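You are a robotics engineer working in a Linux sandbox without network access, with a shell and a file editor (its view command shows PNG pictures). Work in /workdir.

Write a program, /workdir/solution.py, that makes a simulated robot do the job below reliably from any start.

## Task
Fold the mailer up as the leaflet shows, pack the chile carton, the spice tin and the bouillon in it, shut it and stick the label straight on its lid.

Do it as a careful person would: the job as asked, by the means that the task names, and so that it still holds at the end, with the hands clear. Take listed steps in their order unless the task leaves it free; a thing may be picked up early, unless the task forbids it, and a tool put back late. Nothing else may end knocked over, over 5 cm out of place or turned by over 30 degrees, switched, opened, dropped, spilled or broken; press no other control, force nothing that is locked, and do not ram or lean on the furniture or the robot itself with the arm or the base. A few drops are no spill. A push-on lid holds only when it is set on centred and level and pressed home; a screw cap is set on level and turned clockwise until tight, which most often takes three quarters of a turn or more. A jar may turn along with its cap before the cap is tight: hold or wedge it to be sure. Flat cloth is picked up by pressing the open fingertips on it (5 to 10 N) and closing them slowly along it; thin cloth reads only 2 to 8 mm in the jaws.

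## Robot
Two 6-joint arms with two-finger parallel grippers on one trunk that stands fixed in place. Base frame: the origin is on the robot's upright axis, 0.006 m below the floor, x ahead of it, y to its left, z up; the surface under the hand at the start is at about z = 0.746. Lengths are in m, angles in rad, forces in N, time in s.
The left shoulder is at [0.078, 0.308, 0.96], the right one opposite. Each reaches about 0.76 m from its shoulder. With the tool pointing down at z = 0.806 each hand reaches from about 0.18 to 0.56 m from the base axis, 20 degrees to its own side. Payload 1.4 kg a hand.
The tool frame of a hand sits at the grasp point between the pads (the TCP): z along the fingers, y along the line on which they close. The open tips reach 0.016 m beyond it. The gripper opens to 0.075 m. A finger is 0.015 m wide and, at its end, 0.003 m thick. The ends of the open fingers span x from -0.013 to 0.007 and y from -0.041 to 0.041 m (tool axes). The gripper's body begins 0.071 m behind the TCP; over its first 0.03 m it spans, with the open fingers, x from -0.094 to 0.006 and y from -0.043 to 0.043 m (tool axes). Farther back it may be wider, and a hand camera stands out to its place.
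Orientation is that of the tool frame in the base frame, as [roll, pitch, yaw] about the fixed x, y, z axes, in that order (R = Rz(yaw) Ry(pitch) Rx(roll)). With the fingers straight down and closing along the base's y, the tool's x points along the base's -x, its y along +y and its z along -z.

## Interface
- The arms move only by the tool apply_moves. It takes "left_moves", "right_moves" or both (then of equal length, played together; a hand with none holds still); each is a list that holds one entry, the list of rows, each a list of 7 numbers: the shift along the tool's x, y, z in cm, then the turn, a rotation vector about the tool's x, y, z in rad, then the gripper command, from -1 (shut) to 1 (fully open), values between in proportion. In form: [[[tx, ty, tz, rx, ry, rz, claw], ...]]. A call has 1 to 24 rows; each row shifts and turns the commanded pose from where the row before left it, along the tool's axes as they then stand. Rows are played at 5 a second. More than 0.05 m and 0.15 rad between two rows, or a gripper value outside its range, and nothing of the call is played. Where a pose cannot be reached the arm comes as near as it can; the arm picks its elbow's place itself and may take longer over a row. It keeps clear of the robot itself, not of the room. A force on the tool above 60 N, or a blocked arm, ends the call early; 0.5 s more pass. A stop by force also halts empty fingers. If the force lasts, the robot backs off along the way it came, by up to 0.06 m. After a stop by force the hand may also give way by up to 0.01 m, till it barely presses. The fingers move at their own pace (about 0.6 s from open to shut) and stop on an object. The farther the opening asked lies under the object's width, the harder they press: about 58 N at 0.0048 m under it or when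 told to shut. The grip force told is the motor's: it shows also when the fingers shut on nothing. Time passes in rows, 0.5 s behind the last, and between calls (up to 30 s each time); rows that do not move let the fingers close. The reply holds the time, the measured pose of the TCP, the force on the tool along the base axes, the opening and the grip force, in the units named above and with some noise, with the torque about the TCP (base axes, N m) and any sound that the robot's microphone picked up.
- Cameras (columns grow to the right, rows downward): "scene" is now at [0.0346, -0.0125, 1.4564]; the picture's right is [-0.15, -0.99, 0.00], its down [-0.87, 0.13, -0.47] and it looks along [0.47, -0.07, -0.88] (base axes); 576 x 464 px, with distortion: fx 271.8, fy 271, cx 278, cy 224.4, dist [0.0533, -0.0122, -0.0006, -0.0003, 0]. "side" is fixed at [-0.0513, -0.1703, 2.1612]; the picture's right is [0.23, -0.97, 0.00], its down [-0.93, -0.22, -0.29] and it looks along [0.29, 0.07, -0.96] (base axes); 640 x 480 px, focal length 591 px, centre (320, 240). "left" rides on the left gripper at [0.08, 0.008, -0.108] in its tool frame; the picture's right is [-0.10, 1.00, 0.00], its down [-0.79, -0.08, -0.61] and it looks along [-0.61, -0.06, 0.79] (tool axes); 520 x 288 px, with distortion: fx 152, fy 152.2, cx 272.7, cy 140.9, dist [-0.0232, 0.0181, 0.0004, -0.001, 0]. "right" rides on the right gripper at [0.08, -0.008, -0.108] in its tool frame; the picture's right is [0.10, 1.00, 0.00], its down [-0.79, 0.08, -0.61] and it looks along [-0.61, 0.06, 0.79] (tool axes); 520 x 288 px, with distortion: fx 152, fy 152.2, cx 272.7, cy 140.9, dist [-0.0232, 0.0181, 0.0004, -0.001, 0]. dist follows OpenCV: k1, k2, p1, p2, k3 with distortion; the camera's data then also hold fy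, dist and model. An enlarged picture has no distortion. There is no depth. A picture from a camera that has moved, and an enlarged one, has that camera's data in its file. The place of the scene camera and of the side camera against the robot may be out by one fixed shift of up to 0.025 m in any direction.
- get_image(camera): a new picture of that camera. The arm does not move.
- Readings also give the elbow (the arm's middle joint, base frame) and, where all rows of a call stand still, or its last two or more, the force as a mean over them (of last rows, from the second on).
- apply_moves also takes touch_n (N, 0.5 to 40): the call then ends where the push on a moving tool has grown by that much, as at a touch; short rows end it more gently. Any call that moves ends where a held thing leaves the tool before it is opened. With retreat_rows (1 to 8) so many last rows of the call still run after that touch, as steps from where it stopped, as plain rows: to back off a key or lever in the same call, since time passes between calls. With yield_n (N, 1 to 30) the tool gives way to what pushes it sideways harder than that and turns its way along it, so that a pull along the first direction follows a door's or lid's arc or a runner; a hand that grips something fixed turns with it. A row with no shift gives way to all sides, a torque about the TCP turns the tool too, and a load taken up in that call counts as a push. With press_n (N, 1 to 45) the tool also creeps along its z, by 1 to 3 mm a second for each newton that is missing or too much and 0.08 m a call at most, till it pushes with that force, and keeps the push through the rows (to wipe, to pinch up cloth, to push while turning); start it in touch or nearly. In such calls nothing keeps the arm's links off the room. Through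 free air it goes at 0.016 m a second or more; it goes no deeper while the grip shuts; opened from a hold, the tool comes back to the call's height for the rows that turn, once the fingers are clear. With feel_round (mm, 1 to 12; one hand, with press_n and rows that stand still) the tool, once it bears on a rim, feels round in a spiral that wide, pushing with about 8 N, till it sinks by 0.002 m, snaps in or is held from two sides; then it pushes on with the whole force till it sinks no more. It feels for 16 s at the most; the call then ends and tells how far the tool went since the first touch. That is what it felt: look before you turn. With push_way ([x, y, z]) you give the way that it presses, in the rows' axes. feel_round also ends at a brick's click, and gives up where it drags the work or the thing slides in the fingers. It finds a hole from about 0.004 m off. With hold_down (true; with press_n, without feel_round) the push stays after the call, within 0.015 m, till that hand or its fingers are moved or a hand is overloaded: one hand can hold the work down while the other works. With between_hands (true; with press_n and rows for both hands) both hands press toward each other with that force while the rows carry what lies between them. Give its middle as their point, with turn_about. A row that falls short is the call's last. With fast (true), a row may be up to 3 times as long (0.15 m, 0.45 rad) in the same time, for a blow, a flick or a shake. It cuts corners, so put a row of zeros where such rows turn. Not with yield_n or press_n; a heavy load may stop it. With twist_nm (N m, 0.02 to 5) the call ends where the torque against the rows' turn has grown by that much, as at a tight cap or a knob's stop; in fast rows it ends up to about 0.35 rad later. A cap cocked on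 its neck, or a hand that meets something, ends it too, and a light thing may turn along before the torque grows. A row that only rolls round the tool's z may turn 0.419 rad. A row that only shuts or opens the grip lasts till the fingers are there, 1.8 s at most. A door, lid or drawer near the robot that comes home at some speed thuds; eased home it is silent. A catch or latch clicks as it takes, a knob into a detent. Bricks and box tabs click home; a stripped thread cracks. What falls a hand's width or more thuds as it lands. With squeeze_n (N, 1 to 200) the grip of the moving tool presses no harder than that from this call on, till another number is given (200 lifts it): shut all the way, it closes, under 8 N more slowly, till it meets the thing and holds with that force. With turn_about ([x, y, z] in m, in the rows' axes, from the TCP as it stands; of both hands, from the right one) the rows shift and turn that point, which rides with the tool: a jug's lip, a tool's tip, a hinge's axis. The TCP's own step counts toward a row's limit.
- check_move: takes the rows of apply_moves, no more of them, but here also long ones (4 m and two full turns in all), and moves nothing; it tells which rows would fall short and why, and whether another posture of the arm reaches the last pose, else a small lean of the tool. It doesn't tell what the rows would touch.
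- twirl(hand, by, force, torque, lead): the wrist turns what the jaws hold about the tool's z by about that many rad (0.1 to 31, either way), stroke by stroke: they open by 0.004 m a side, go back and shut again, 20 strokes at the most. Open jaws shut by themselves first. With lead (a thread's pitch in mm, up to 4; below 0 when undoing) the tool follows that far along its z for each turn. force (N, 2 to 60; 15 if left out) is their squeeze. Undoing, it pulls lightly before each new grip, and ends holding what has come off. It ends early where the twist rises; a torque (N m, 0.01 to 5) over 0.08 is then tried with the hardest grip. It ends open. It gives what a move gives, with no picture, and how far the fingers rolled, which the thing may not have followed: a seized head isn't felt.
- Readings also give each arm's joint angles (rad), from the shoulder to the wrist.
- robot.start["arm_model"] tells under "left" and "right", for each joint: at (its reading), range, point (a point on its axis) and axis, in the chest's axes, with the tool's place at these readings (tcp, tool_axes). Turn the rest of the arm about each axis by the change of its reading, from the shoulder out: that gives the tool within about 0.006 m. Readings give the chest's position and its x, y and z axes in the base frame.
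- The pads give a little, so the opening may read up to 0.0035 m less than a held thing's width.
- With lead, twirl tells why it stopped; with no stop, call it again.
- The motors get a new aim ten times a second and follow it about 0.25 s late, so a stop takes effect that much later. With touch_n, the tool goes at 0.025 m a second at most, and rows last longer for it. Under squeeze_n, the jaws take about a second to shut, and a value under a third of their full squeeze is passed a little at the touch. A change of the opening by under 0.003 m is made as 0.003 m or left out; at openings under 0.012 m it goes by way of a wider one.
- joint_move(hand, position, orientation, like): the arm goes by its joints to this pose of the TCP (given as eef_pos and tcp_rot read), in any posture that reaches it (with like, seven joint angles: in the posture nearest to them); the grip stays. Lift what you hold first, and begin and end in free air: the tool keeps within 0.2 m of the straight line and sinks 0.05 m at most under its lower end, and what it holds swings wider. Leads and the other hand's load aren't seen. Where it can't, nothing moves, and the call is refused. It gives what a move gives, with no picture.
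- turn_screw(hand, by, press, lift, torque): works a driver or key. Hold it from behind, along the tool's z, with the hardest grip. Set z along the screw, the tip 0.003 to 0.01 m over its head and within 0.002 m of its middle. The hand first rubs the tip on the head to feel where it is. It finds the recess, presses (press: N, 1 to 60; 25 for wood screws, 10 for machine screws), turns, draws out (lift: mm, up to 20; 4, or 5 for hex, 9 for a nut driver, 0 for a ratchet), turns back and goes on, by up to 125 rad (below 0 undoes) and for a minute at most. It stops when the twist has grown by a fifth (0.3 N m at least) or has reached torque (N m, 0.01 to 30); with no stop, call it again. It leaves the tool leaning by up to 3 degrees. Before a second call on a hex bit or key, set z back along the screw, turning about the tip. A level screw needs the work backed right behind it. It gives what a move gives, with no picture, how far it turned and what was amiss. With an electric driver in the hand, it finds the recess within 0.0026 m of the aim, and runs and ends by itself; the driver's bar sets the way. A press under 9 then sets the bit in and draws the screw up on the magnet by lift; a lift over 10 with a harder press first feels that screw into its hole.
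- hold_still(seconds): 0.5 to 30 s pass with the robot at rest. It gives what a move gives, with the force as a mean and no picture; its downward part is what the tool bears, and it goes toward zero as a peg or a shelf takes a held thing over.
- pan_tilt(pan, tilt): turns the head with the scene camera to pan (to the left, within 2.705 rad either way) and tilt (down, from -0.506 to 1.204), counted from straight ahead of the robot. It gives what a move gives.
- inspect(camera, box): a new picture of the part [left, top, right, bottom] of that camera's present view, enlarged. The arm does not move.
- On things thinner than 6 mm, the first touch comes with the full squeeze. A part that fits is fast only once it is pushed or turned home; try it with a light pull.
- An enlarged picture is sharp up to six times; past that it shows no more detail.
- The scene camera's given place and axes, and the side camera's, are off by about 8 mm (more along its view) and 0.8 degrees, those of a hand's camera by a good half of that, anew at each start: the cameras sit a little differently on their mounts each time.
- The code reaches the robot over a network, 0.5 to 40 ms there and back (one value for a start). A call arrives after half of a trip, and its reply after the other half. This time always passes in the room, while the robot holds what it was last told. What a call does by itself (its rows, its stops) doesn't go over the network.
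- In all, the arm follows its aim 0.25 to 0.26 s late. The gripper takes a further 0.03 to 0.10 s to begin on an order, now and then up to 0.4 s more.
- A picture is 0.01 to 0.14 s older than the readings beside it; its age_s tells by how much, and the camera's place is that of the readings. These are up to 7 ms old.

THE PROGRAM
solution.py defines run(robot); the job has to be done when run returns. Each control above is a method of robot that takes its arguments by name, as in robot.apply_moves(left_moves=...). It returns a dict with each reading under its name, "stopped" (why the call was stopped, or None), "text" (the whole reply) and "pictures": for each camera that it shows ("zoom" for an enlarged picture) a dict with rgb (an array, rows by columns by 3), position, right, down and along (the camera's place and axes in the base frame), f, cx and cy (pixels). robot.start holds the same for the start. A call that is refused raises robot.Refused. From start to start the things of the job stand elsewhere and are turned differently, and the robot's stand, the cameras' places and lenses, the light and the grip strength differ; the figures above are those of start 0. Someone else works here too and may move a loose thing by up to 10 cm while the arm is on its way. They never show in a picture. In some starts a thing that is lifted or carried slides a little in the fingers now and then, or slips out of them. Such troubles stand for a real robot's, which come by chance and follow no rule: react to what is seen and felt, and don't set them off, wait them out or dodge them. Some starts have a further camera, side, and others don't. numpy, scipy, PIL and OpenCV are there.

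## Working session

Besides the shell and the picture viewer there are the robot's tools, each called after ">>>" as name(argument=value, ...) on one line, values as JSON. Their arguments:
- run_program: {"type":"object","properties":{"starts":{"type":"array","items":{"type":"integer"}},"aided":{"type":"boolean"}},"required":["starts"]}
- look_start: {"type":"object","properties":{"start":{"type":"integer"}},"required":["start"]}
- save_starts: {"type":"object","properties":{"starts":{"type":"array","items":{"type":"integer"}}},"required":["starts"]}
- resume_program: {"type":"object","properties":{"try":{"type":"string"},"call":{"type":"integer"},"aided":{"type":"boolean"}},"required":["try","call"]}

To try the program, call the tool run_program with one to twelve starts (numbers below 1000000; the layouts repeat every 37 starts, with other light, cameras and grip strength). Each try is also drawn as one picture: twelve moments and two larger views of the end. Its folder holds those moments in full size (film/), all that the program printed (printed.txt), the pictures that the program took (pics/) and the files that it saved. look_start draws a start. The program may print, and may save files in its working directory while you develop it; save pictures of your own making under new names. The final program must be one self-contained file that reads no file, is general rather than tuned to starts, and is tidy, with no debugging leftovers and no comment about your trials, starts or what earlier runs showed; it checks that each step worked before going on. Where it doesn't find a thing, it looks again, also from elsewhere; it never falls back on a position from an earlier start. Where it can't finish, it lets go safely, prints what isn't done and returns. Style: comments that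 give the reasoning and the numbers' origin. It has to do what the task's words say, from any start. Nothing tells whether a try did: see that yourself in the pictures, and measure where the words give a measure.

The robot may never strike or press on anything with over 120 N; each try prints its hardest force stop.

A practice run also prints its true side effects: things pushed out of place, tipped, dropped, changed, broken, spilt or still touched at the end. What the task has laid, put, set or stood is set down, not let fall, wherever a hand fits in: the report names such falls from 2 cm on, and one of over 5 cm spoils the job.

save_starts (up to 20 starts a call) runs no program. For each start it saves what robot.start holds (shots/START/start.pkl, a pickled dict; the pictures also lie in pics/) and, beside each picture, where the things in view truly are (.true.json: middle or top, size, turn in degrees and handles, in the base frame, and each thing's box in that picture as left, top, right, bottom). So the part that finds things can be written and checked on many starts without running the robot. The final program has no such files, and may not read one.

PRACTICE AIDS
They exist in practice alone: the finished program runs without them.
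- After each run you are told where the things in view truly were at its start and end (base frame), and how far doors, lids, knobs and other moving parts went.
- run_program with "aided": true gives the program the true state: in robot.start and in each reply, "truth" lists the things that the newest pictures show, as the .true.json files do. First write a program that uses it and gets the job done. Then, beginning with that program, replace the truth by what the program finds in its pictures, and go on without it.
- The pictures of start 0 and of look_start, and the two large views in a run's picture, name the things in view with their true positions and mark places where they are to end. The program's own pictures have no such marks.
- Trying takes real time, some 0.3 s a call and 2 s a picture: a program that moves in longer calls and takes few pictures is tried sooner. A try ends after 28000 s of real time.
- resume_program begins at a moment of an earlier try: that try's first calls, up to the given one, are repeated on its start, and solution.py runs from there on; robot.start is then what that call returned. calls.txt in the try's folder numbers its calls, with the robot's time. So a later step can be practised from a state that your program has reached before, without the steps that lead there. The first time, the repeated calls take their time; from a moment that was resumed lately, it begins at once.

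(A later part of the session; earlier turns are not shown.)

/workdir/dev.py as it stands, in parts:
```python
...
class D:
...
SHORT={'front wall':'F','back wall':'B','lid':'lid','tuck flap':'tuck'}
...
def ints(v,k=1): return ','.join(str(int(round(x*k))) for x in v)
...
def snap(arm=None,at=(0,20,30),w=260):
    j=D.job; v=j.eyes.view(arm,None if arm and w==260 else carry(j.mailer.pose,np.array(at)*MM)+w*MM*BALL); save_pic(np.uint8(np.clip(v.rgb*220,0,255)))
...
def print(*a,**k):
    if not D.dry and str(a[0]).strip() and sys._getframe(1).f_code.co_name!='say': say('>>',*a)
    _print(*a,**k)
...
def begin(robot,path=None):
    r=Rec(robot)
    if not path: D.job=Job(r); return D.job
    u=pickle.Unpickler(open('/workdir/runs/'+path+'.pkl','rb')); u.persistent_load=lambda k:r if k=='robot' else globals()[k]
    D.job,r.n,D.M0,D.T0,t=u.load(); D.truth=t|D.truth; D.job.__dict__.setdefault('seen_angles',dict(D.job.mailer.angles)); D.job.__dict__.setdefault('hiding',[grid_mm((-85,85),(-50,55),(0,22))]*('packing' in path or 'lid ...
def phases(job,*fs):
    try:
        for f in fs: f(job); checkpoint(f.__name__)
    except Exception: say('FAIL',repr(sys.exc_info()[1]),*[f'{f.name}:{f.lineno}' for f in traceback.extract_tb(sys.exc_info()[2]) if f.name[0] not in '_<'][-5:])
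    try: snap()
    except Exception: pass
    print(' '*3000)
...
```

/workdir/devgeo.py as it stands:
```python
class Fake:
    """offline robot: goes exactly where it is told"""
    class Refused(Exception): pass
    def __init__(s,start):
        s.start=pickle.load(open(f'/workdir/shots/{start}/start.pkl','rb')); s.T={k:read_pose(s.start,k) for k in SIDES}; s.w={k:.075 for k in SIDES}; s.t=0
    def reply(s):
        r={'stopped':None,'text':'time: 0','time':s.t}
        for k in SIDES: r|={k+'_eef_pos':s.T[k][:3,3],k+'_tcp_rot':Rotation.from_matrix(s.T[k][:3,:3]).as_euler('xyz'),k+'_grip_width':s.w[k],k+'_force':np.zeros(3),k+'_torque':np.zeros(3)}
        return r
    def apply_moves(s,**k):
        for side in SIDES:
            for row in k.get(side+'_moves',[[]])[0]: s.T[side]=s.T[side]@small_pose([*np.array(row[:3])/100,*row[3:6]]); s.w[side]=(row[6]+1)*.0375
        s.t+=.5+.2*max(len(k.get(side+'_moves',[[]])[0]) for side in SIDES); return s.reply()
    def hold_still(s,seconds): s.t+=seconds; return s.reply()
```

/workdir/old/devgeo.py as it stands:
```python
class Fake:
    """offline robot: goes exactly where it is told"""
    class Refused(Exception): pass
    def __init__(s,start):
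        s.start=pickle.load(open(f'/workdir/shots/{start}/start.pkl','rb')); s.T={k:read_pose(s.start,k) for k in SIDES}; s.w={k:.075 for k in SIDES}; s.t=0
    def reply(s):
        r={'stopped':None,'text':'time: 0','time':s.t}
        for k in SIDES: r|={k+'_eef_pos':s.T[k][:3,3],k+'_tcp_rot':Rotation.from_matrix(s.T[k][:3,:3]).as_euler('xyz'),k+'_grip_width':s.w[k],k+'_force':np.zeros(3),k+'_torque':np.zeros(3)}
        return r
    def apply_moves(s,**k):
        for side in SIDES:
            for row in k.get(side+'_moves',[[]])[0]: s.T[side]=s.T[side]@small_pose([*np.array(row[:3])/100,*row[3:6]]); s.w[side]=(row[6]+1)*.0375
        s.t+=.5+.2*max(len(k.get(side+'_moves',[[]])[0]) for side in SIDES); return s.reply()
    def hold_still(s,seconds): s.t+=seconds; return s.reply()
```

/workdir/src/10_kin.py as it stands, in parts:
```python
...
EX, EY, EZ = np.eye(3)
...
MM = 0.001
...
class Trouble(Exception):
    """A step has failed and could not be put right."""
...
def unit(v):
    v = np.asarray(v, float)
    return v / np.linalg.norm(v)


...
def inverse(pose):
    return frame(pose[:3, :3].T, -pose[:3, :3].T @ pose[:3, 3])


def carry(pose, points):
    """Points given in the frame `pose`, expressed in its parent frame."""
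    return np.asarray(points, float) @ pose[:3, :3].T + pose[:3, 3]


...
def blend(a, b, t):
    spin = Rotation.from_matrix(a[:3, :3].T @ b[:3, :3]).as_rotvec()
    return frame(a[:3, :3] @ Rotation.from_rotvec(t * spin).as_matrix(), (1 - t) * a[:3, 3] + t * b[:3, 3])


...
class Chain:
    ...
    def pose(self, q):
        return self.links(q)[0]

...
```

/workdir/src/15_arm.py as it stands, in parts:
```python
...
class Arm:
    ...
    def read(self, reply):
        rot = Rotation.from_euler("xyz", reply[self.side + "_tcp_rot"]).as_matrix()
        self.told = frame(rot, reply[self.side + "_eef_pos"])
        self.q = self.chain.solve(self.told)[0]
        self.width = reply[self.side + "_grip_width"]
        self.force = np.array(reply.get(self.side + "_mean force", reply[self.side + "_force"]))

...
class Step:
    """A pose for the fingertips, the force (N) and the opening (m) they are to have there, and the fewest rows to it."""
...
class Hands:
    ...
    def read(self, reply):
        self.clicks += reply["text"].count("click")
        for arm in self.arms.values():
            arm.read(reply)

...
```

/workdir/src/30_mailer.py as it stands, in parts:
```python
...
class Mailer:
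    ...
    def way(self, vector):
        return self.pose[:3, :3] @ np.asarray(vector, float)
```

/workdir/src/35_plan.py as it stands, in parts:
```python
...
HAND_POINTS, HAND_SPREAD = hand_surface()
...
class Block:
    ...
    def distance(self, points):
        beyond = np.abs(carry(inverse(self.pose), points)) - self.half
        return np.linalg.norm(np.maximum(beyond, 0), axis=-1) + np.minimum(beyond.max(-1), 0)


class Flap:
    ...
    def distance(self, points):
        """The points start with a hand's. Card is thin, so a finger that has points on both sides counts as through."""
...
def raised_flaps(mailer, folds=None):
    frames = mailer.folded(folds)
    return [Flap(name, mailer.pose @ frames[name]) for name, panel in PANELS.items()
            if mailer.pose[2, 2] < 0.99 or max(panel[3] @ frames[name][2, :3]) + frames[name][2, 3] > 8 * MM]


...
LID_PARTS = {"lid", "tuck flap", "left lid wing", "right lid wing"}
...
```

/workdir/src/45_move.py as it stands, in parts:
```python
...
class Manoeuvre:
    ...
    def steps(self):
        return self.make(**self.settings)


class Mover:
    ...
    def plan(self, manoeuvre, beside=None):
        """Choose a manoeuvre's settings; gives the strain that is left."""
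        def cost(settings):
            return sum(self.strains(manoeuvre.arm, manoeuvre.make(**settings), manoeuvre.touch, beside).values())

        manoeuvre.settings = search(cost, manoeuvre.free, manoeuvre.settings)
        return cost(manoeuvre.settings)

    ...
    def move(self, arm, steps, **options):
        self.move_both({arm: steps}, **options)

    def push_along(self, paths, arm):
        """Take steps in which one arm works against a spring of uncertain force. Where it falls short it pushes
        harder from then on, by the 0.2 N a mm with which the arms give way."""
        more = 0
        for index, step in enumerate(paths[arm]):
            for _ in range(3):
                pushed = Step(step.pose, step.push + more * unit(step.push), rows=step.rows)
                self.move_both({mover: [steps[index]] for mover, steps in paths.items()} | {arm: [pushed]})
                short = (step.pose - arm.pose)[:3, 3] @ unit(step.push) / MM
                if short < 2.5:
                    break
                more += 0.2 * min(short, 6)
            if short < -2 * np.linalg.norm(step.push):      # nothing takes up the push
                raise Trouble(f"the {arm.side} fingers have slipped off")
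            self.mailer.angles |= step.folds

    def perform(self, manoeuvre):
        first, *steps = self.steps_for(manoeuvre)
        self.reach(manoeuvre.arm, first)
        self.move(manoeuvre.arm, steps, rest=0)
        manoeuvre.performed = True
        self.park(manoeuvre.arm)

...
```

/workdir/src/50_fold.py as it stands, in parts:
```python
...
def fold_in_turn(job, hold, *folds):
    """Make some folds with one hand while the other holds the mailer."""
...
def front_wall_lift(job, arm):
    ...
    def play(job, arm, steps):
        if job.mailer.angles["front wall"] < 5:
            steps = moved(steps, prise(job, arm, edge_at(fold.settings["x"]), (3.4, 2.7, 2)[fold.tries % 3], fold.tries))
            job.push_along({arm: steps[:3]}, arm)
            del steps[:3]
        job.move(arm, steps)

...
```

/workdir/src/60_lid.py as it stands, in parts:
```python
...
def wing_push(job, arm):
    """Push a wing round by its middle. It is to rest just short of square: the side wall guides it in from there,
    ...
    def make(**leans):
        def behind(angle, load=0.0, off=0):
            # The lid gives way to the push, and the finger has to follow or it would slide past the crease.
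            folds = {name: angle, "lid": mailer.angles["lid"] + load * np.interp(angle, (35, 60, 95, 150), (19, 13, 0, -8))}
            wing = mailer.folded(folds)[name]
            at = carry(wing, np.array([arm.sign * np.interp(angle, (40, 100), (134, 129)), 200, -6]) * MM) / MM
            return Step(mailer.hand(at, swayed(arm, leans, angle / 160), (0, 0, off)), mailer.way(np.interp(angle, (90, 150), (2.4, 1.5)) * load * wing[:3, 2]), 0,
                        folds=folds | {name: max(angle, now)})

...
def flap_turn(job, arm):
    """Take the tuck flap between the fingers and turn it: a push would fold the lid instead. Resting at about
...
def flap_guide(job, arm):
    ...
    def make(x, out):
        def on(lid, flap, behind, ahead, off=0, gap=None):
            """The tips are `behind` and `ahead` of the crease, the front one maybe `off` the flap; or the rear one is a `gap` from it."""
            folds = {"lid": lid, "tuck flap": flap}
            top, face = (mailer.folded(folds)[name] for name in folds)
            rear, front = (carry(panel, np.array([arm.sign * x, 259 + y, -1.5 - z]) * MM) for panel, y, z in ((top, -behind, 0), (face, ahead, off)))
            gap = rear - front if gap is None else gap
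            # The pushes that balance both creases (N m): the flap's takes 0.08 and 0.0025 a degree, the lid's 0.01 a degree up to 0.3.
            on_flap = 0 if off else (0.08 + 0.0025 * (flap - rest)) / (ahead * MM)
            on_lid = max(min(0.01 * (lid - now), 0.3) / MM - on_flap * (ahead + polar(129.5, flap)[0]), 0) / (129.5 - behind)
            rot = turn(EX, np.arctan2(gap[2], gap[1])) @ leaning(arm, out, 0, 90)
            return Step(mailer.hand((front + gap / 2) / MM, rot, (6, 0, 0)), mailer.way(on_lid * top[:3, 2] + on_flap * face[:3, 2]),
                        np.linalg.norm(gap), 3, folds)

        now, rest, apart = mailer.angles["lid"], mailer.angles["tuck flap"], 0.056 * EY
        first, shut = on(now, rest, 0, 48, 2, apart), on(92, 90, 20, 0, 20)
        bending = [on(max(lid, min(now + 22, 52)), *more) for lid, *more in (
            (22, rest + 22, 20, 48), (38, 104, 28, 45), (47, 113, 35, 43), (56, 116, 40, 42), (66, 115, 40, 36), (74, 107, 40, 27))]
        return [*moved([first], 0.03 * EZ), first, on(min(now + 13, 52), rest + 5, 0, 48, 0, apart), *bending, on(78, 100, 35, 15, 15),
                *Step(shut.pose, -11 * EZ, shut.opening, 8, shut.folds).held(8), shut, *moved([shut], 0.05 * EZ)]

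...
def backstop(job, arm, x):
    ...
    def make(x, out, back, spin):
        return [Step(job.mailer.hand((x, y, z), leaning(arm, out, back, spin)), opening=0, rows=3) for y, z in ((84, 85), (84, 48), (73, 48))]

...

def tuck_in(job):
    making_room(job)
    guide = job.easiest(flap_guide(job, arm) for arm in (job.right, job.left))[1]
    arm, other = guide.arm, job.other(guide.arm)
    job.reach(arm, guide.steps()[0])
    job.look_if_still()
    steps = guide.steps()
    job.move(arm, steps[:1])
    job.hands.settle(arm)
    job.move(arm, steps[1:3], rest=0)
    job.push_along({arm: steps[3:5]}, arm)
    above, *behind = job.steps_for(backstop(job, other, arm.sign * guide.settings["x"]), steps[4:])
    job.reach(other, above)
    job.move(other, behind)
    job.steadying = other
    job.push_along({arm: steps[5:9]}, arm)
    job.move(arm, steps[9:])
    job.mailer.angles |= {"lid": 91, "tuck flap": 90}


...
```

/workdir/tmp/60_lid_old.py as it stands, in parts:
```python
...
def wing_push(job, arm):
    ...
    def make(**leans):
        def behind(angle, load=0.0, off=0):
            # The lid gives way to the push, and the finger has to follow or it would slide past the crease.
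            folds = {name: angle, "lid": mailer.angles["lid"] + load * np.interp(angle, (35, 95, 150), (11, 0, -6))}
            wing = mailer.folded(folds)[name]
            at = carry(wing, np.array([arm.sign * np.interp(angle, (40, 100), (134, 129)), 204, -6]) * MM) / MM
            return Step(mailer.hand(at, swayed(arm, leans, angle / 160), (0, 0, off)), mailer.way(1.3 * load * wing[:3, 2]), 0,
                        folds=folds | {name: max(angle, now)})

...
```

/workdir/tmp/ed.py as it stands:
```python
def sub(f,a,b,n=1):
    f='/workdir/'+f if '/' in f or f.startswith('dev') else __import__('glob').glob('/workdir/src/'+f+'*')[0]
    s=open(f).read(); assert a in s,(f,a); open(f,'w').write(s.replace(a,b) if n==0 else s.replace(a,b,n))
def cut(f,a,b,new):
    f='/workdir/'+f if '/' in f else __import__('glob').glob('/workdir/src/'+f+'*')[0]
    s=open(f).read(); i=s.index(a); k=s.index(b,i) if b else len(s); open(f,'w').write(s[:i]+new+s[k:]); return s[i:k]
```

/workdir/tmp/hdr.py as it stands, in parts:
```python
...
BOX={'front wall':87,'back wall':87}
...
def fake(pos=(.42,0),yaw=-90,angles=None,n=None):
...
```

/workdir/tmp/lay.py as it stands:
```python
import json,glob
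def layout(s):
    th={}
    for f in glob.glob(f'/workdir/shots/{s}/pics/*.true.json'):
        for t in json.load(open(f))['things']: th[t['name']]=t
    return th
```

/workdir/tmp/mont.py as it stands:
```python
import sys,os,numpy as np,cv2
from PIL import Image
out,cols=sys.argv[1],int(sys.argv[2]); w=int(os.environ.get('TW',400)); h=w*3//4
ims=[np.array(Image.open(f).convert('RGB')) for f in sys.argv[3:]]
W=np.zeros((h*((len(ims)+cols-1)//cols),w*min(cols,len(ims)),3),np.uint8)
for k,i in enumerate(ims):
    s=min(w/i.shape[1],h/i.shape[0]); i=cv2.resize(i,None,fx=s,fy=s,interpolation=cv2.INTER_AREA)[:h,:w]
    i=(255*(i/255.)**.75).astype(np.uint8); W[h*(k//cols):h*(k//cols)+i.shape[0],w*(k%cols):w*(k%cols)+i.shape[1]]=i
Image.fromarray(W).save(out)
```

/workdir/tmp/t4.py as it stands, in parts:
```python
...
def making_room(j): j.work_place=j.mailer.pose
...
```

>>> resume_program(try="072_start1", call=507, aided=true)

```text
start 1: the program ran to its end; ended at 1363 s after 181 calls; force stops 0; side effects: none; picture: runs/074_start1/film.png
truly, at the start (base frame, m): mailer middle [0.351, 0.022, 0.744], turned -116.0 degrees; chile carton middle [0.589, 0.367, 0.752], turned -75.0 degrees; mailer inside top [0.355, 0.021, 0.746], turned -116.0 degrees; spice tin middle [0.375, 0.31, 0.751], turned 1.0 degrees; bouillon middle [0.383, -0.323, 0.751], turned -140.0 degrees; label middle [0.541, -0.413, 0.818], turned -105.0 degrees; mailer front wall middle [0.263, 0.066, 0.744], turned to 0.0 degrees (shut 90.0, open 0.0); mailer left front ear middle [0.321, 0.182, 0.744], turned to -0.0 degrees (shut 90.0, open 0.0); mailer right wall top middle [0.276, -0.13, 0.744], turned to 0.0 degrees (shut 90.0, open 0.0); mailer right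 outer wall middle [0.291, -0.099, 0.744], turned to 0.0 degrees (shut 90.0, open 0.0); mailer right inner wall middle [0.261, -0.161, 0.744], turned to 0.0 degrees (shut 90.0, open 0.0); mailer left outer wall middle [0.411, 0.144, 0.744], turned to 0.0 degrees (shut 90.0, open 0.0); mailer right back ear middle [0.38, -0.137, 0.744], turned to 0.0 degrees (shut 90.0, open 0.0); mailer left wall top middle [0.426, 0.175, 0.744], turned to 0.0 degrees (shut 90.0, open 0.0); mailer right front ear middle [0.207, -0.051, 0.744], turned to -0.0 degrees (shut 90.0, open 0.0); mailer left inner wall middle [0.441, 0.206, 0.744], turned to 0.0 degrees (shut 90.0, open 0.0)
truly, at the end (base frame, m): mailer middle [0.406, 0.016, 0.744], turned -84.0 degrees; chile carton middle [0.402, 0.071, 0.755], turned -176.0 degrees; mailer inside top [0.41, 0.016, 0.746], turned -84.0 degrees; spice tin middle [0.41, 0.015, 0.754], turned 4.0 degrees; bouillon middle [0.411, -0.043, 0.754], turned -175.0 degrees; label middle [0.405, 0.004, 0.807], turned -86.0 degrees; mailer left wall top middle [0.397, 0.116, 0.808], turned to 80.1 degrees (shut 90.0, open 0.0); mailer left front ear middle [0.36, 0.112, 0.775], turned to 89.6 degrees (shut 90.0, open 0.0); mailer left outer wall middle [0.396, 0.119, 0.776], turned to 89.6 degrees (shut 90.0, open 0.0); mailer left inner wall middle [0.397, 0.112, 0.778], turned to 99.1 degrees (shut 90.0, open 0.0); mailer left lid wing middle [0.397, 0.108, 0.782], turned to 89.1 degrees (shut 90.0, open 0.0); mailer right wall top middle [0.416, -0.084, 0.808], turned to 80.0 degrees (shut 90.0, open 0.0); mailer right front ear middle [0.379, -0.087, 0.775], turned to 89.6 degrees (shut 90.0, open 0.0); label feeder middle [0.574, -0.422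, 0.78], turned -105.0 degrees; mailer left back ear middle [0.432, 0.119, 0.774], turned to 89.6 degrees (shut 90.0, open 0.0); mailer right outer wall middle [0.416, -0.087, 0.776], turned to 89.6 degrees (shut 90.0, open 0.0)
truly, parts that move: mailer front wall turns from 90 (shut) to 0 (open) degrees: 0 at the start, 0 to 142.5 on the way, 89.3 at the end; mailer left front ear turns from 90 (shut) to 0 (open) degrees: -0 at the start, -17.2 to 170.6 on the way, 89.6 at the end; mailer right wall top turns from 90 (shut) to 0 (open) degrees: 0 at the start, 0 to 98 on the way, 80 at the end; mailer right outer wall turns from 90 (shut) to 0 (open) degrees: 0 at the start, -0.1 to 93.8 on the way, 89.6 at the end; mailer right inner wall turns from 90 (shut) to 0 (open) degrees: 0 at the start, 0 to 110.4 on the way, 99.3 at the end; mailer left outer wall turns from 90 (shut) to 0 (open) degrees: 0 at the start, -0.6 to 90.4 on the way, 89.6 at the end; mailer right back ear turns from 90 (shut) to 0 (open) degrees: 0 at the start, -22.1 to 148.8 on the way, 89.6 at the end; mailer left wall top turns from 90 (shut) to 0 (open) degrees: 0 at the start, 0 to 98.1 on the way, 80.1 at the end
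```

```bash
cd /workdir; W=140 ./lq 1 507 700 | grep -v "recheck\|let_go\|withdraw\|by_front_wall\|insist\|look 0.9" | head -70; ls runs/074_start1/*.png
```

```text
place 41,0,-88
516 play r32,66,224 e1,2,2 f1,0,2 |
517 play r32,66,224 e1,2,0 f1,-1,1 w2.2/34 | MAI407,13,744/-88/0
520 play r86,30,210 e-1,1,3 f-1,2,-1 | MAI407,13,745/-88/0 lid-1.4 tuck64
530 attempt r147,25,160 e0,1,0 f0,0,-2 | MAI410,14,745/-86/0 lid-6 Rw3.1
531 attempt travel | lid-1.5
549 attempt r147,23,160 e3,0,-1 f0,0,-2 | MAI408,14,744/-86/0 lid-8 Rw87
568 attempt l-147,25,160 e-2,1,2 f0,0,-1 | MAI410,14,745/-87/0 lid-8 Lw2.6
587 attempt l-147,25,160 e-1,0,1 f1,0,-1 | MAI413,13,745/-88/0 lid-7
606 attempt l-147,25,160 e-1,0,2 f0,0,-1 | MAI414,13,745/-89/0 lid-7 Lw86
== lid_flaps call 613 t1215 cpu33
618 tuck_in l-10,59,252 e-3,0,4 f-2,-4,-2 |
622 tuck_in l-10,24,204 e-2,-5,-6 f2,4,2 | lid9 tuck78
623 tuck_in l-10,0,171 e-2,6,4 f-1,3,5 | lid15 tuck91
624 tuck_in l-10,0,171 e-2,6,3 f0,3,4 |
625 tuck_in l-10,0,171 e-2,6,2 f-1,1,3 |
626 tuck_in l-10,-19,141 e-5,-6,-5 f1,1,3 | lid39 tuck99
629 tuck_in r-4,73,48 e1,0,-4 f-3,5,-1 |
630 tuck_in l-10,-24,123 e-5,-7,-4 f1,0,3 | lid47 tuck104
631 tuck_in l-10,-29,107 e-4,-3,-4 f-1,-3,6 | MAI416,13,744/-88/0 lid56
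632 tuck_in l-10,-35,93 e-4,2,-2 f-1,-3,5 | MAI418,13,744/-88/0 lid63 Lw88
633 tuck_in l-10,-41,84 e0,13,7 f-2,-6,4 w55.8/2 | MAI424,11,744/-88/0
637 tuck_in l-10,-64,113 e-6,-6,-7 f1,0,-1 | MAI406,16,744/-84/0 lid91 tuck89
== shutting call 644 t1272 cpu36
653 bring_label r436,69,90 e-1,3,1 f-1,-1,1 |
654 bring_label r435,67,88 e-2,-1,-4 f0,0,1 | LAB541,-413,820/-105/0
655 bring_label r434,64,77 e-1,-1,3 f0,0,2 | LAB543,-414,824/-105/0 FEE574,-422,780/-105/0
656 bring_label r434,64,187 e1,-1,5 f1,-1,-2 | LAB539,-415,917/-106/31
657 bring_label travel | LAB442,16,887/-85/69
661 bring_label r12,25,172 e-2,0,-1 f-3,2,0 | LAB442,15,884/-85/69
665 bring_label r12,-33,79 e3,1,-3 f0,0,1 | LAB408,4,820/-86/2
667 bring_label l0,38,67 e1,-4,-1 f-1,1,10 | LAB408,4,820/-86/3
668 bring_label r12,-28,85 e3,-1,-3 f1,0,-2 | LAB407,4,819/-86/12
669 bring_label r12,-73,95 e0,1,-1 f-2,1,-2 | LAB405,4,810/-86/6
670 bring_label travel | LAB405,4,809/-86/4
== labelling call 687 t1363 cpu48
runs/074_start1/film.png
runs/074_start1/s01.png
runs/074_start1/s02.png
runs/074_start1/s03.png
```

```bash
cd /workdir; cat > exp/h1.py <<'EOF'
def stepwise(job,arm,steps):
    for i,st in enumerate(steps):
        job.move(arm,[st],rest=1)
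        if i in (0,2,3,4) and D.k<8: snap(None,(arm.sign*100,40,140),110)
def run(robot):
    j=begin(robot,'072_start1/packing')
    def f(j):
        for arm in (j.right,j.left):
            w=wing_push(j,arm); w.play=stepwise; w.least=-9; w.secure=lambda:w.tries>0
            fold_in_turn(j,by_front_wall,w)
    phases(j, f)
EOF
./mk exp/h1.py
```

```text
(no output)
```

>>> resume_program(try="072_start1", call=507, aided=true)

```text
start 1: the program ran to its end; ended at 1047 s after 65 calls; force stops 0; side effects: none; picture: runs/075_start1/film.png
truly, at the start (base frame, m): mailer middle [0.351, 0.022, 0.744], turned -116.0 degrees; chile carton middle [0.589, 0.367, 0.752], turned -75.0 degrees; mailer inside top [0.355, 0.021, 0.746], turned -116.0 degrees; spice tin middle [0.375, 0.31, 0.751], turned 1.0 degrees; bouillon middle [0.383, -0.323, 0.751], turned -140.0 degrees; label middle [0.541, -0.413, 0.818], turned -105.0 degrees; mailer front wall middle [0.263, 0.066, 0.744], turned to 0.0 degrees (shut 90.0, open 0.0); mailer left front ear middle [0.321, 0.182, 0.744], turned to -0.0 degrees (shut 90.0, open 0.0); mailer right wall top middle [0.276, -0.13, 0.744], turned to 0.0 degrees (shut 90.0, open 0.0); mailer right outer wall middle [0.291, -0.099, 0.744], turned to 0.0 degrees (shut 90.0, open 0.0); mailer right inner wall middle [0.261, -0.161, 0.744], turned to 0.0 degrees (shut 90.0, open 0.0); mailer left outer wall middle [0.411, 0.144, 0.744], turned to 0.0 degrees (shut 90.0, open 0.0); mailer right back ear middle [0.38, -0.137, 0.744], turned to 0.0 degrees (shut 90.0, open 0.0); mailer left wall top middle [0.426, 0.175, 0.744], turned to 0.0 degrees (shut 90.0, open 0.0); mailer right front ear middle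 [0.207, -0.051, 0.744], turned to -0.0 degrees (shut 90.0, open 0.0); mailer left inner wall middle [0.441, 0.206, 0.744], turned to 0.0 degrees (shut 90.0, open 0.0)
truly, at the end (base frame, m): mailer middle [0.407, 0.013, 0.744], turned -88.0 degrees; chile carton middle [0.407, 0.067, 0.755], turned 179.0 degrees; mailer inside top [0.411, 0.013, 0.746], turned -88.0 degrees; spice tin middle [0.41, 0.012, 0.754], turned 0.0 degrees; bouillon middle [0.408, -0.045, 0.754], turned -179.0 degrees; label middle [0.541, -0.413, 0.818], turned -105.0 degrees; mailer left lid wing middle [0.451, 0.107, 0.875], turned to 87.3 degrees (shut 90.0, open 0.0); mailer left wall top middle [0.404, 0.113, 0.808], turned to 80.0 degrees (shut 90.0, open 0.0); label feeder middle [0.573, -0.422, 0.78], turned -105.0 degrees; mailer right wall top middle [0.41, -0.087, 0.808], turned to 80.0 degrees (shut 90.0, open 0.0); mailer left outer wall middle [0.404, 0.116, 0.776], turned to 89.6 degrees (shut 90.0, open 0.0); mailer right lid wing middle [0.457, -0.079, 0.875], turned to 87.2 degrees (shut 90.0, open 0.0); mailer left inner wall middle [0.404, 0.109, 0.778], turned to 99.2 degrees (shut 90.0, open 0.0); mailer right outer wall middle [0.41, -0.091, 0.776], turned to 89.6 degrees (shut 90.0, open 0.0); mailer right inner wall middle [0.41, -0.083, 0.778], turned to 99.3 degrees (shut 90.0, open 0.0); mailer tuck flap middle [0.48, 0.015, 0.965], turned to 1.3 degrees (shut 90.0, open 0.0)
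truly, parts that move: mailer front wall turns from 90 (shut) to 0 (open) degrees: 0 at the start, 0 to 90.7 on the way, 90 at the end; mailer left front ear turns from 90 (shut) to 0 (open) degrees: -0 at the start, -0 to -0 on the way, -0 at the end; mailer right wall top turns from 90 (shut) to 0 (open) degrees: 0 at the start, 0 to 80 on the way, 80 at the end; mailer right outer wall turns from 90 (shut) to 0 (open) degrees: 0 at the start, 0 to 89.7 on the way, 89.6 at the end; mailer right inner wall turns from 90 (shut) to 0 (open) degrees: 0 at the start, 0 to 99.3 on the way, 99.3 at the end; mailer left outer wall turns from 90 (shut) to 0 (open) degrees: 0 at the start, 0 to 89.7 on the way, 89.6 at the end; mailer right back ear turns from 90 (shut) to 0 (open) degrees: 0 at the start, 0 to 89.6 on the way, 89.6 at the end; mailer left wall top turns from 90 (shut) to 0 (open) degrees: 0 at the start, 0 to 80 on the way, 80 at the end
```

```bash
cd /workdir; W=140 ./lq 1 507 700 | grep -v "recheck\|let_go\|withdraw\|by_front_wall\|insist\|look 0.9" | head -70; python3 tmp/mont.py tmp/a.png 4 $(ls -d runs/* | tail -1)/s0[1-8].png
```

```text
place 41,0,-88
516 stepwise r128,90,133 e1,-1,-3 f1,5,0 |
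518 stepwise r134,51,132 e0,4,-2 f0,6,0 | MAI407,13,745/-88/0 lid6 Rw9
519 stepwise r129,24,123 e2,0,-3 f4,4,-1 | Rw46
521 stepwise r117,20,125 e1,-1,-1 f2,3,0 | Rw63
523 stepwise r103,24,130 e0,1,1 f3,3,-1 | MAI407,13,744/-88/0 lid2.4 Rw80
525 stepwise r88,31,135 e1,2,0 f2,3,-1 | lid-1.0 Rw101
526 stepwise r74,40,136 e3,2,-2 f3,0,1 | lid-5 Rw122
527 stepwise r63,53,136 e1,0,1 f2,-1,2 | Rw146
529 stepwise r63,53,136 e2,2,2 f2,-1,2 |
530 stepwise r76,35,135 e0,3,1 f0,1,-1 | lid-3.5 Rw122
531 stepwise r108,30,134 e1,1,0 f-1,-3,1 | lid-1.5 Rw87
532 stepwise r149,23,157 e0,1,-1 f-1,0,-2 |
548 stepwise l-128,92,133 e-1,0,-1 f0,4,0 |
550 stepwise l-134,53,133 e1,1,2 f0,4,0 | lid7 Lw9
551 stepwise l-129,26,125 e0,-2,0 f-2,4,-1 | MAI407,13,745/-88/1 Lw44
553 stepwise l-117,22,126 e2,-5,2 f-3,3,0 | MAI407,13,745/-88/0 lid4 Lw66
555 stepwise l-103,26,132 e2,-2,4 f-3,3,0 | lid2.3 Lw82
557 stepwise l-88,34,136 e1,-1,3 f-3,3,-1 | MAI407,13,744/-88/0 lid-1.4 Lw103
558 stepwise l-74,42,137 e-2,-1,1 f-3,1,0 | lid-5 Lw122
559 stepwise l-63,56,137 e0,-3,0 f-2,-1,1 | Lw146
561 stepwise l-63,56,137 e0,-1,1 f-2,-1,2 |
562 stepwise l-76,38,136 e0,1,3 f0,2,-1 | lid-3.5 Lw121
563 stepwise l-108,33,135 e1,-1,0 f0,-3,0 | MAI407,13,745/-88/0 lid-1.4 Lw87
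564 stepwise l-147,25,160 e-1,0,1 f1,0,-1 |
== f call 571 t1046 cpu11
```

```bash
cd /workdir; cat > tmp/e1.py <<'EOF'
exec(open('tmp/ed.py').read())
sub('60','(35, 60, 95, 150), (19, 13, 0, -8))','(35, 95, 150), (12, 0, -7))')
sub('60','(134, 129)), 200, -6','(134, 129)), 204, -6')
sub('60','''mailer.way(np.interp(angle, (90, 150), (2.4, 1.5)) * load * wing[:3, 2]), 0,
                        folds=folds''','''mailer.way(2 * load * wing[:3, 2]), 0,
                        5 if load else 2, folds''')
sub('60','''            # The lid gives way to the push, and the finger has to follow or it would slide past the crease.
''','''            # The lid gives way to the push, the more the quicker that is. The finger has to follow or it would slide past the crease.
''')
cut('45','    def push_along(self, paths, arm):','    def perform(self, manoeuvre):','''    def push_along(self, arm, steps, way=None):
        """Take steps against a spring of uncertain force. Where the hand falls short, along its push or some other way,
        it pushes harder from then on, by the 0.2 N a mm with which the arms give way."""
        more = 0
        for step in steps:
            along = unit(step.push if way is None else way)
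            for _ in range(3):
                self.move(arm, [Step(step.pose, step.push + more * along, step.opening, step.rows)])
                short = (step.pose - arm.pose)[:3, 3] @ along / MM
                if short < 2.5:
                    break
                more += 0.2 * min(short, 6)
            if short < -4 - 1.5 * np.linalg.norm(step.push):      # nothing takes up the push
                raise Trouble(f"the {arm.side} fingers have slipped off")
            self.mailer.angles |= step.folds

''')
sub('50','job.push_along({arm: steps[:3]}, arm)','job.push_along(arm, steps[:3])')
sub('60','job.push_along({arm: steps[3:5]}, arm)','job.push_along(arm, steps[3:5])')
sub('60','job.push_along({arm: steps[5:9]}, arm)','job.push_along(arm, steps[5:9], job.mailer.way(EY))')
sub('60','(38, 104, 28, 45), (47, 113, 35, 43), (56, 116, 40, 42), (66, 115, 40, 36), (74, 107, 40, 27)','(38, 104, 28, 45), (47, 116, 35, 43), (56, 122, 40, 42), (66, 122, 40, 36), (74, 112, 40, 27)')
sub('60','(73, 48))]','(71, 48))]')
EOF
python3 tmp/e1.py; grep -n push_along src/*.py; cat > exp/h1.py <<'EOF'
def run(robot):
    j=begin(robot,'072_start1/packing'); phases(j, lid_flaps, shutting)
EOF
./mk exp/h1.py
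```

```text
src/45_move.py:157:    def push_along(self, arm, steps, way=None):
src/50_fold.py:127:            job.push_along(arm, steps[:3])
src/60_lid.py:116:    job.push_along(arm, steps[3:5])
src/60_lid.py:121:    job.push_along(arm, steps[5:9], job.mailer.way(EY))
```

```bash
cd /workdir && cat > tmp/e1.py <<'EOF'
exec(open('tmp/ed.py').read())
sub('60','''def tuck_in(job):
    making_room(job)
''','''def tuck_in(job):
    if job.mailer.angles["lid"] < 25:       # or it would cover the front wall, the mailer's handle
        making_room(job)
''')
EOF
python3 tmp/e1.py; ./mk exp/h1.py
```

```text
(no output)
```

>>> resume_program(try="072_start1", call=507, aided=true)

```text
start 1: the program ran to its end; ended at 1508 s after 211 calls; force stops 0; side effects: none; picture: runs/076_start1/film.png
truly, at the start (base frame, m): mailer middle [0.351, 0.022, 0.744], turned -116.0 degrees; chile carton middle [0.589, 0.367, 0.752], turned -75.0 degrees; mailer inside top [0.355, 0.021, 0.746], turned -116.0 degrees; spice tin middle [0.375, 0.31, 0.751], turned 1.0 degrees; bouillon middle [0.383, -0.323, 0.751], turned -140.0 degrees; label middle [0.541, -0.413, 0.818], turned -105.0 degrees; mailer front wall middle [0.263, 0.066, 0.744], turned to 0.0 degrees (shut 90.0, open 0.0); mailer left front ear middle [0.321, 0.182, 0.744], turned to -0.0 degrees (shut 90.0, open 0.0); mailer right wall top middle [0.276, -0.13, 0.744], turned to 0.0 degrees (shut 90.0, open 0.0); mailer right outer wall middle [0.291, -0.099, 0.744], turned to 0.0 degrees (shut 90.0, open 0.0); mailer right inner wall middle [0.261, -0.161, 0.744], turned to 0.0 degrees (shut 90.0, open 0.0); mailer left outer wall middle [0.411, 0.144, 0.744], turned to 0.0 degrees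 (shut 90.0, open 0.0); mailer right back ear middle [0.38, -0.137, 0.744], turned to 0.0 degrees (shut 90.0, open 0.0); mailer left wall top middle [0.426, 0.175, 0.744], turned to 0.0 degrees (shut 90.0, open 0.0); mailer right front ear middle [0.207, -0.051, 0.744], turned to -0.0 degrees (shut 90.0, open 0.0); mailer left inner wall middle [0.441, 0.206, 0.744], turned to 0.0 degrees (shut 90.0, open 0.0)
truly, at the end (base frame, m): mailer middle [0.403, 0.005, 0.744], turned -90.0 degrees; chile carton middle [0.405, 0.059, 0.755], turned 178.0 degrees; mailer inside top [0.407, 0.005, 0.746], turned -90.0 degrees; spice tin middle [0.407, 0.004, 0.754], turned -2.0 degrees; bouillon middle [0.403, -0.053, 0.754], turned 180.0 degrees; label middle [0.541, -0.413, 0.818], turned -105.0 degrees; mailer left lid wing middle [0.453, 0.12, 0.873], turned to 14.2 degrees (shut 90.0, open 0.0); mailer right lid wing middle [0.437, -0.091, 0.871], turned to 81.8 degrees (shut 90.0, open 0.0); mailer right wall top middle [0.403, -0.096, 0.808], turned to 80.7 degrees (shut 90.0, open 0.0); mailer left wall top middle [0.402, 0.105, 0.808], turned to 80.7 degrees (shut 90.0, open 0.0); mailer right outer wall middle [0.403, -0.099, 0.776], turned to 89.6 degrees (shut 90.0, open 0.0); label feeder middle [0.573, -0.422, 0.78], turned -105.0 degrees; mailer left outer wall middle [0.402, 0.108, 0.776], turned to 89.6 degrees (shut 90.0, open 0.0); mailer right inner wall middle [0.403, -0.092, 0.778], turned to 98.5 degrees (shut 90.0, open 0.0); mailer left inner wall middle [0.402, 0.101, 0.778], turned to 98.5 degrees (shut 90.0, open 0.0); mailer tuck flap middle [0.425, 0.005, 0.946], turned to 62.9 degrees (shut 90.0, open 0.0)
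truly, parts that move: mailer front wall turns from 90 (shut) to 0 (open) degrees: 0 at the start, 0 to 91.2 on the way, 90.2 at the end; mailer left front ear turns from 90 (shut) to 0 (open) degrees: -0 at the start, -0 to 89.6 on the way, 89.6 at the end; mailer right wall top turns from 90 (shut) to 0 (open) degrees: 0 at the start, 0 to 80.7 on the way, 80.7 at the end; mailer right outer wall turns from 90 (shut) to 0 (open) degrees: 0 at the start, 0 to 89.7 on the way, 89.6 at the end; mailer right inner wall turns from 90 (shut) to 0 (open) degrees: 0 at the start, 0 to 99.3 on the way, 98.5 at the end; mailer left outer wall turns from 90 (shut) to 0 (open) degrees: 0 at the start, 0 to 89.7 on the way, 89.6 at the end; mailer right back ear turns from 90 (shut) to 0 (open) degrees: 0 at the start, 0 to 89.6 on the way, 89.6 at the end; mailer left wall top turns from 90 (shut) to 0 (open) degrees: 0 at the start, 0 to 80.7 on the way, 80.7 at the end
```

```bash
cd /workdir; W=140 ./lq 1 507 700 | grep -v "recheck\|let_go\|withdraw\|by_front_wall\|insist\|look 0.9" | head -70
```

```text
place 41,0,-88
517 play r32,66,224 e0,1,2 f1,1,1 |
518 play r32,66,224 e1,2,1 f1,-1,1 w2.2/33 | MAI407,13,744/-88/0
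521 play r86,31,210 e1,2,3 f0,2,-2 | lid-2.2 tuck65
524 attempt travel | lid-1.1
527 attempt travel | MAI407,13,745/-88/0
531 attempt r148,23,163 e2,3,1 f-1,1,-1 | MAI406,13,744/-88/0 lid10 Rw4
532 attempt travel | lid-0.0
547 attempt travel | MAI405,13,745/-88/0
551 attempt r148,18,159 e1,1,2 f0,0,-1 | MAI405,13,744/-88/0 lid3.4 Rw12
571 attempt r148,14,157 e1,1,2 f-1,0,-2 | MAI404,13,745/-88/0 Rw20
572 attempt travel | MAI404,13,744/-88/0
591 attempt r148,13,156 e1,0,0 f0,0,-2 | MAI405,13,745/-87/0 lid0.3 Rw82
611 attempt l-147,22,163 e-1,3,1 f0,1,-1 | MAI405,13,744/-88/0 lid14 Lw3.7
612 attempt travel | MAI405,13,745/-88/0 lid8
627 attempt travel | MAI405,13,745/-88/0
631 attempt l-147,10,157 e1,0,3 f1,0,-2 | MAI404,9,744/-88/0 Lw11
651 attempt l-147,10,157 e0,2,2 f1,0,-1 | MAI404,9,744/-88/0
671 attempt l-147,11,157 e0,0,0 f0,0,-2 | MAI403,5,744/-89/0
691 attempt l-147,10,157 e0,1,2 f1,0,-1 | MAI402,5,744/-90/0 Lw14
```

```bash
cd /workdir && cat > tmp/t.py <<'EOF'
exec(open('/workdir/tmp/hdr.py').read())
for tuck in (0,64):
    j=fake((.407,.013),-88,BOX|{'tuck flap':tuck,'front wall':90,'back wall':90},n=1); j.room.things={}
    m=j.mailer
    for arm in (j.right,):
        w=wing_push(j,arm); c=j.plan(w); print(tuck,arm.side,ints(w.settings.values()),round(c))
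        for st in w.steps()[1:-3]:
            P=carry(st.pose,HAND_POINTS); o=[]
            for f in raised_flaps(m,st.folds):
                if f.name in LID_PARTS and 'left' not in f.name:
                    d=f.distance(P); i=d.argmin(); o.append(f'{SHORT[f.name]} {d[i]*1000:.0f}@{ints(HAND_POINTS[i],1000)}')
            print(ints(st.folds.values()),ints(carry(inverse(m.pose),st.pose[:3,3]),1000),*o)
EOF
python3 tmp/t.py
```

```text
0 right 55,0,0,58,28,0 0
0,0 128,90,137 lid 37@6,2,-1 tuck 49@6,4,-8 Rw 16@6,-2,-1
15,5 134,55,137 lid 40@-7,2,-1 tuck 50@-4,4,-8 Rw -1@6,2,-1
38,12 129,31,132 lid 38@-7,2,-1 tuck 48@-14,4,-8 Rw -1@6,2,-1
60,7 117,26,133 lid 34@-7,2,-1 tuck 44@-21,6,-16 Rw 0@6,2,-1
82,2 103,26,136 lid 30@-14,4,-8 tuck 39@-31,9,-26 Rw 2@6,2,-1
105,-1 88,31,138 lid 24@-21,6,-16 tuck 31@-31,9,-26 Rw 4@6,2,-1
128,-4 74,39,140 lid 16@-31,9,-26 tuck 23@-41,13,-36 Rw 2@-7,2,-1
150,-7 63,52,140 lid 9@-31,0,-26 tuck 15@-41,13,-36 Rw 1@-7,2,-1
150,-7 63,52,140 lid 9@-31,0,-26 tuck 15@-41,13,-36 Rw 1@-7,2,-1
64 right 55,0,0,58,28,0 0
0,0 128,90,137 lid 37@6,2,-1 tuck 53@-4,4,-8 Rw 16@6,-2,-1
15,5 134,55,137 lid 40@-7,2,-1 tuck 64@-14,4,-8 Rw -1@6,2,-1
38,12 129,31,132 lid 38@-7,2,-1 tuck 65@-21,6,-16 Rw -1@6,2,-1
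60,7 117,26,133 lid 34@-7,2,-1 tuck 58@-31,9,-26 Rw 0@6,2,-1
82,2 103,26,136 lid 30@-14,4,-8 tuck 49@-31,9,-26 Rw 2@6,2,-1
105,-1 88,31,138 lid 24@-21,6,-16 tuck 38@-41,13,-36 Rw 4@6,2,-1
128,-4 74,39,140 lid 16@-31,9,-26 tuck 27@-41,13,-36 Rw 2@-7,2,-1
150,-7 63,52,140 lid 9@-31,0,-26 tuck 19@-41,13,-36 Rw 1@-7,2,-1
150,-7 63,52,140 lid 9@-31,0,-26 tuck 19@-41,13,-36 Rw 1@-7,2,-1
```

```bash
cd /workdir; cat > exp/h1.py <<'EOF'
def stepwise(job,arm,steps):
    for i,st in enumerate(steps):
        if 1<i<5: job.move(arm,[Step(blend(arm.goal,st.pose,.5),(arm.push+st.push)/2,rows=2)],rest=0)
        job.move(arm,[Step(st.pose,st.push,rows=2)],rest=0)
        if i in (2,3): snap(None,(arm.sign*100,40,140),110)
def run(robot):
    j=begin(robot,'072_start1/packing')
    def f(j):
        for arm in (j.right,):
            w=wing_push(j,arm); w.play=stepwise; w.least=-9; w.secure=lambda:w.tries>0
            fold_in_turn(j,by_front_wall,flap_turn(j,arm),w)
    phases(j, f)
EOF
./mk exp/h1.py
```

```text
(no output)
```

>>> resume_program(try="072_start1", call=507, aided=true)

```text
start 1: the program ran to its end; ended at 1024 s after 45 calls; force stops 0; side effects: none; picture: runs/077_start1/film.png
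truly, at the start (base frame, m): mailer middle [0.351, 0.022, 0.744], turned -116.0 degrees; chile carton middle [0.589, 0.367, 0.752], turned -75.0 degrees; mailer inside top [0.355, 0.021, 0.746], turned -116.0 degrees; spice tin middle [0.375, 0.31, 0.751], turned 1.0 degrees; bouillon middle [0.383, -0.323, 0.751], turned -140.0 degrees; label middle [0.541, -0.413, 0.818], turned -105.0 degrees; mailer front wall middle [0.263, 0.066, 0.744], turned to 0.0 degrees (shut 90.0, open 0.0); mailer left front ear middle [0.321, 0.182, 0.744], turned to -0.0 degrees (shut 90.0, open 0.0); mailer right wall top middle [0.276, -0.13, 0.744], turned to 0.0 degrees (shut 90.0, open 0.0); mailer right outer wall middle [0.291, -0.099, 0.744], turned to 0.0 degrees (shut 90.0, open 0.0); mailer right inner wall middle [0.261, -0.161, 0.744], turned to 0.0 degrees (shut 90.0, open 0.0); mailer left outer wall middle [0.411, 0.144, 0.744], turned to 0.0 degrees (shut 90.0, open 0.0); mailer right back ear middle [0.38, -0.137, 0.744], turned to 0.0 degrees (shut 90.0, open 0.0); mailer left wall top middle [0.426, 0.175, 0.744], turned to 0.0 degrees (shut 90.0, open 0.0); mailer right front ear middle [0.207, -0.051, 0.744], turned to -0.0 degrees (shut 90.0, open 0.0); mailer left inner wall middle [0.441, 0.206, 0.744], turned to 0.0 degrees (shut 90.0, open 0.0)
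truly, at the end (base frame, m): mailer middle [0.408, 0.013, 0.744], turned -88.0 degrees; chile carton middle [0.408, 0.068, 0.755], turned 179.0 degrees; mailer inside top [0.412, 0.013, 0.746], turned -88.0 degrees; spice tin middle [0.411, 0.013, 0.754], turned 0.0 degrees; bouillon middle [0.409, -0.045, 0.754], turned -178.0 degrees; label middle [0.541, -0.413, 0.818], turned -105.0 degrees; mailer left lid wing middle [0.467, 0.131, 0.874], turned to 1.3 degrees (shut 90.0, open 0.0); mailer left wall top middle [0.404, 0.113, 0.808], turned to 80.0 degrees (shut 90.0, open 0.0); mailer right lid wing middle [0.474, -0.1, 0.874], turned to 4.2 degrees (shut 90.0, open 0.0); mailer left outer wall middle [0.404, 0.117, 0.776], turned to 89.6 degrees (shut 90.0, open 0.0); mailer right wall top middle [0.411, -0.087, 0.808], turned to 79.9 degrees (shut 90.0, open 0.0); mailer left inner wall middle [0.404, 0.11, 0.778], turned to 99.2 degrees (shut 90.0, open 0.0); label feeder middle [0.573, -0.422, 0.78], turned -105.0 degrees; mailer right outer wall middle [0.411, -0.09, 0.776], turned to 89.6 degrees (shut 90.0, open 0.0); mailer right inner wall middle [0.411, -0.083, 0.778], turned to 99.3 degrees (shut 90.0, open 0.0); mailer tuck flap middle [0.444, 0.015, 0.949], turned to 64.0 degrees (shut 90.0, open 0.0)
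truly, parts that move: mailer front wall turns from 90 (shut) to 0 (open) degrees: 0 at the start, 0 to 91 on the way, 89.6 at the end; mailer left front ear turns from 90 (shut) to 0 (open) degrees: -0 at the start, -0 to -0 on the way, -0 at the end; mailer right wall top turns from 90 (shut) to 0 (open) degrees: 0 at the start, 0 to 79.9 on the way, 79.9 at the end; mailer right outer wall turns from 90 (shut) to 0 (open) degrees: 0 at the start, 0 to 89.7 on the way, 89.6 at the end; mailer right inner wall turns from 90 (shut) to 0 (open) degrees: 0 at the start, 0 to 99.3 on the way, 99.3 at the end; mailer left outer wall turns from 90 (shut) to 0 (open) degrees: 0 at the start, 0 to 89.7 on the way, 89.6 at the end; mailer right back ear turns from 90 (shut) to 0 (open) degrees: 0 at the start, 0 to 0 on the way, 0 at the end; mailer left wall top turns from 90 (shut) to 0 (open) degrees: 0 at the start, 0 to 80 on the way, 80 at the end
```

```bash
cd /workdir; W=140 ./lq 1 507 700 | grep -v "recheck\|let_go\|withdraw\|by_front_wall\|insist\|look 0.9" | head -70; python3 tmp/mont.py tmp/a.png 4 $(ls -d runs/* | tail -1)/s0[1-2].png runs/075_start1/s0[23].png
```

```text
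place 41,0,-88
517 play r32,66,224 e1,2,3 f1,1,1 |
518 play r32,66,224 e1,1,1 f1,0,1 w2.2/34 |
521 play r86,31,210 e1,3,3 f-1,2,-1 | lid-2.4 tuck65
524 attempt travel | lid-1.2
528 stepwise r128,92,137 e0,-2,-2 f1,2,0 |
529 stepwise r134,57,137 e-1,2,1 f0,4,0 | Rw7
530 stepwise r131,45,135 e0,4,2 f1,5,-1 | Rw11
531 stepwise r129,33,133 e0,5,4 f1,4,0 | MAI408,13,745/-88/1 Rw17
533 stepwise r123,31,134 e1,7,6 f1,5,1 | MAI408,13,746/-88/1 lid14
534 stepwise r117,28,135 e0,9,8 f2,6,2 |
536 stepwise r110,28,136 e2,12,8 f2,6,-1 | Rw12
537 stepwise r103,29,137 e6,14,7 f3,6,0 |
538 stepwise r88,34,140 e6,13,7 f2,5,-1 | Rw17
539 stepwise r74,42,141 e5,14,9 f2,4,-1 | lid11
540 stepwise r63,55,140 e7,17,11 f2,-1,1 | MAI408,13,745/-88/1 Rw14
541 stepwise r63,55,140 e7,19,11 f2,0,2 |
542 stepwise r76,38,139 e-1,17,11 f-1,5,1 | MAI408,13,746/-88/1 lid14
543 stepwise r108,33,139 e0,13,6 f-1,0,1 | lid12
544 stepwise r148,23,163 e2,9,1 f0,1,-2 | MAI408,13,744/-88/0 lid0.3 Rw4
== f call 551 t1023 cpu8
```

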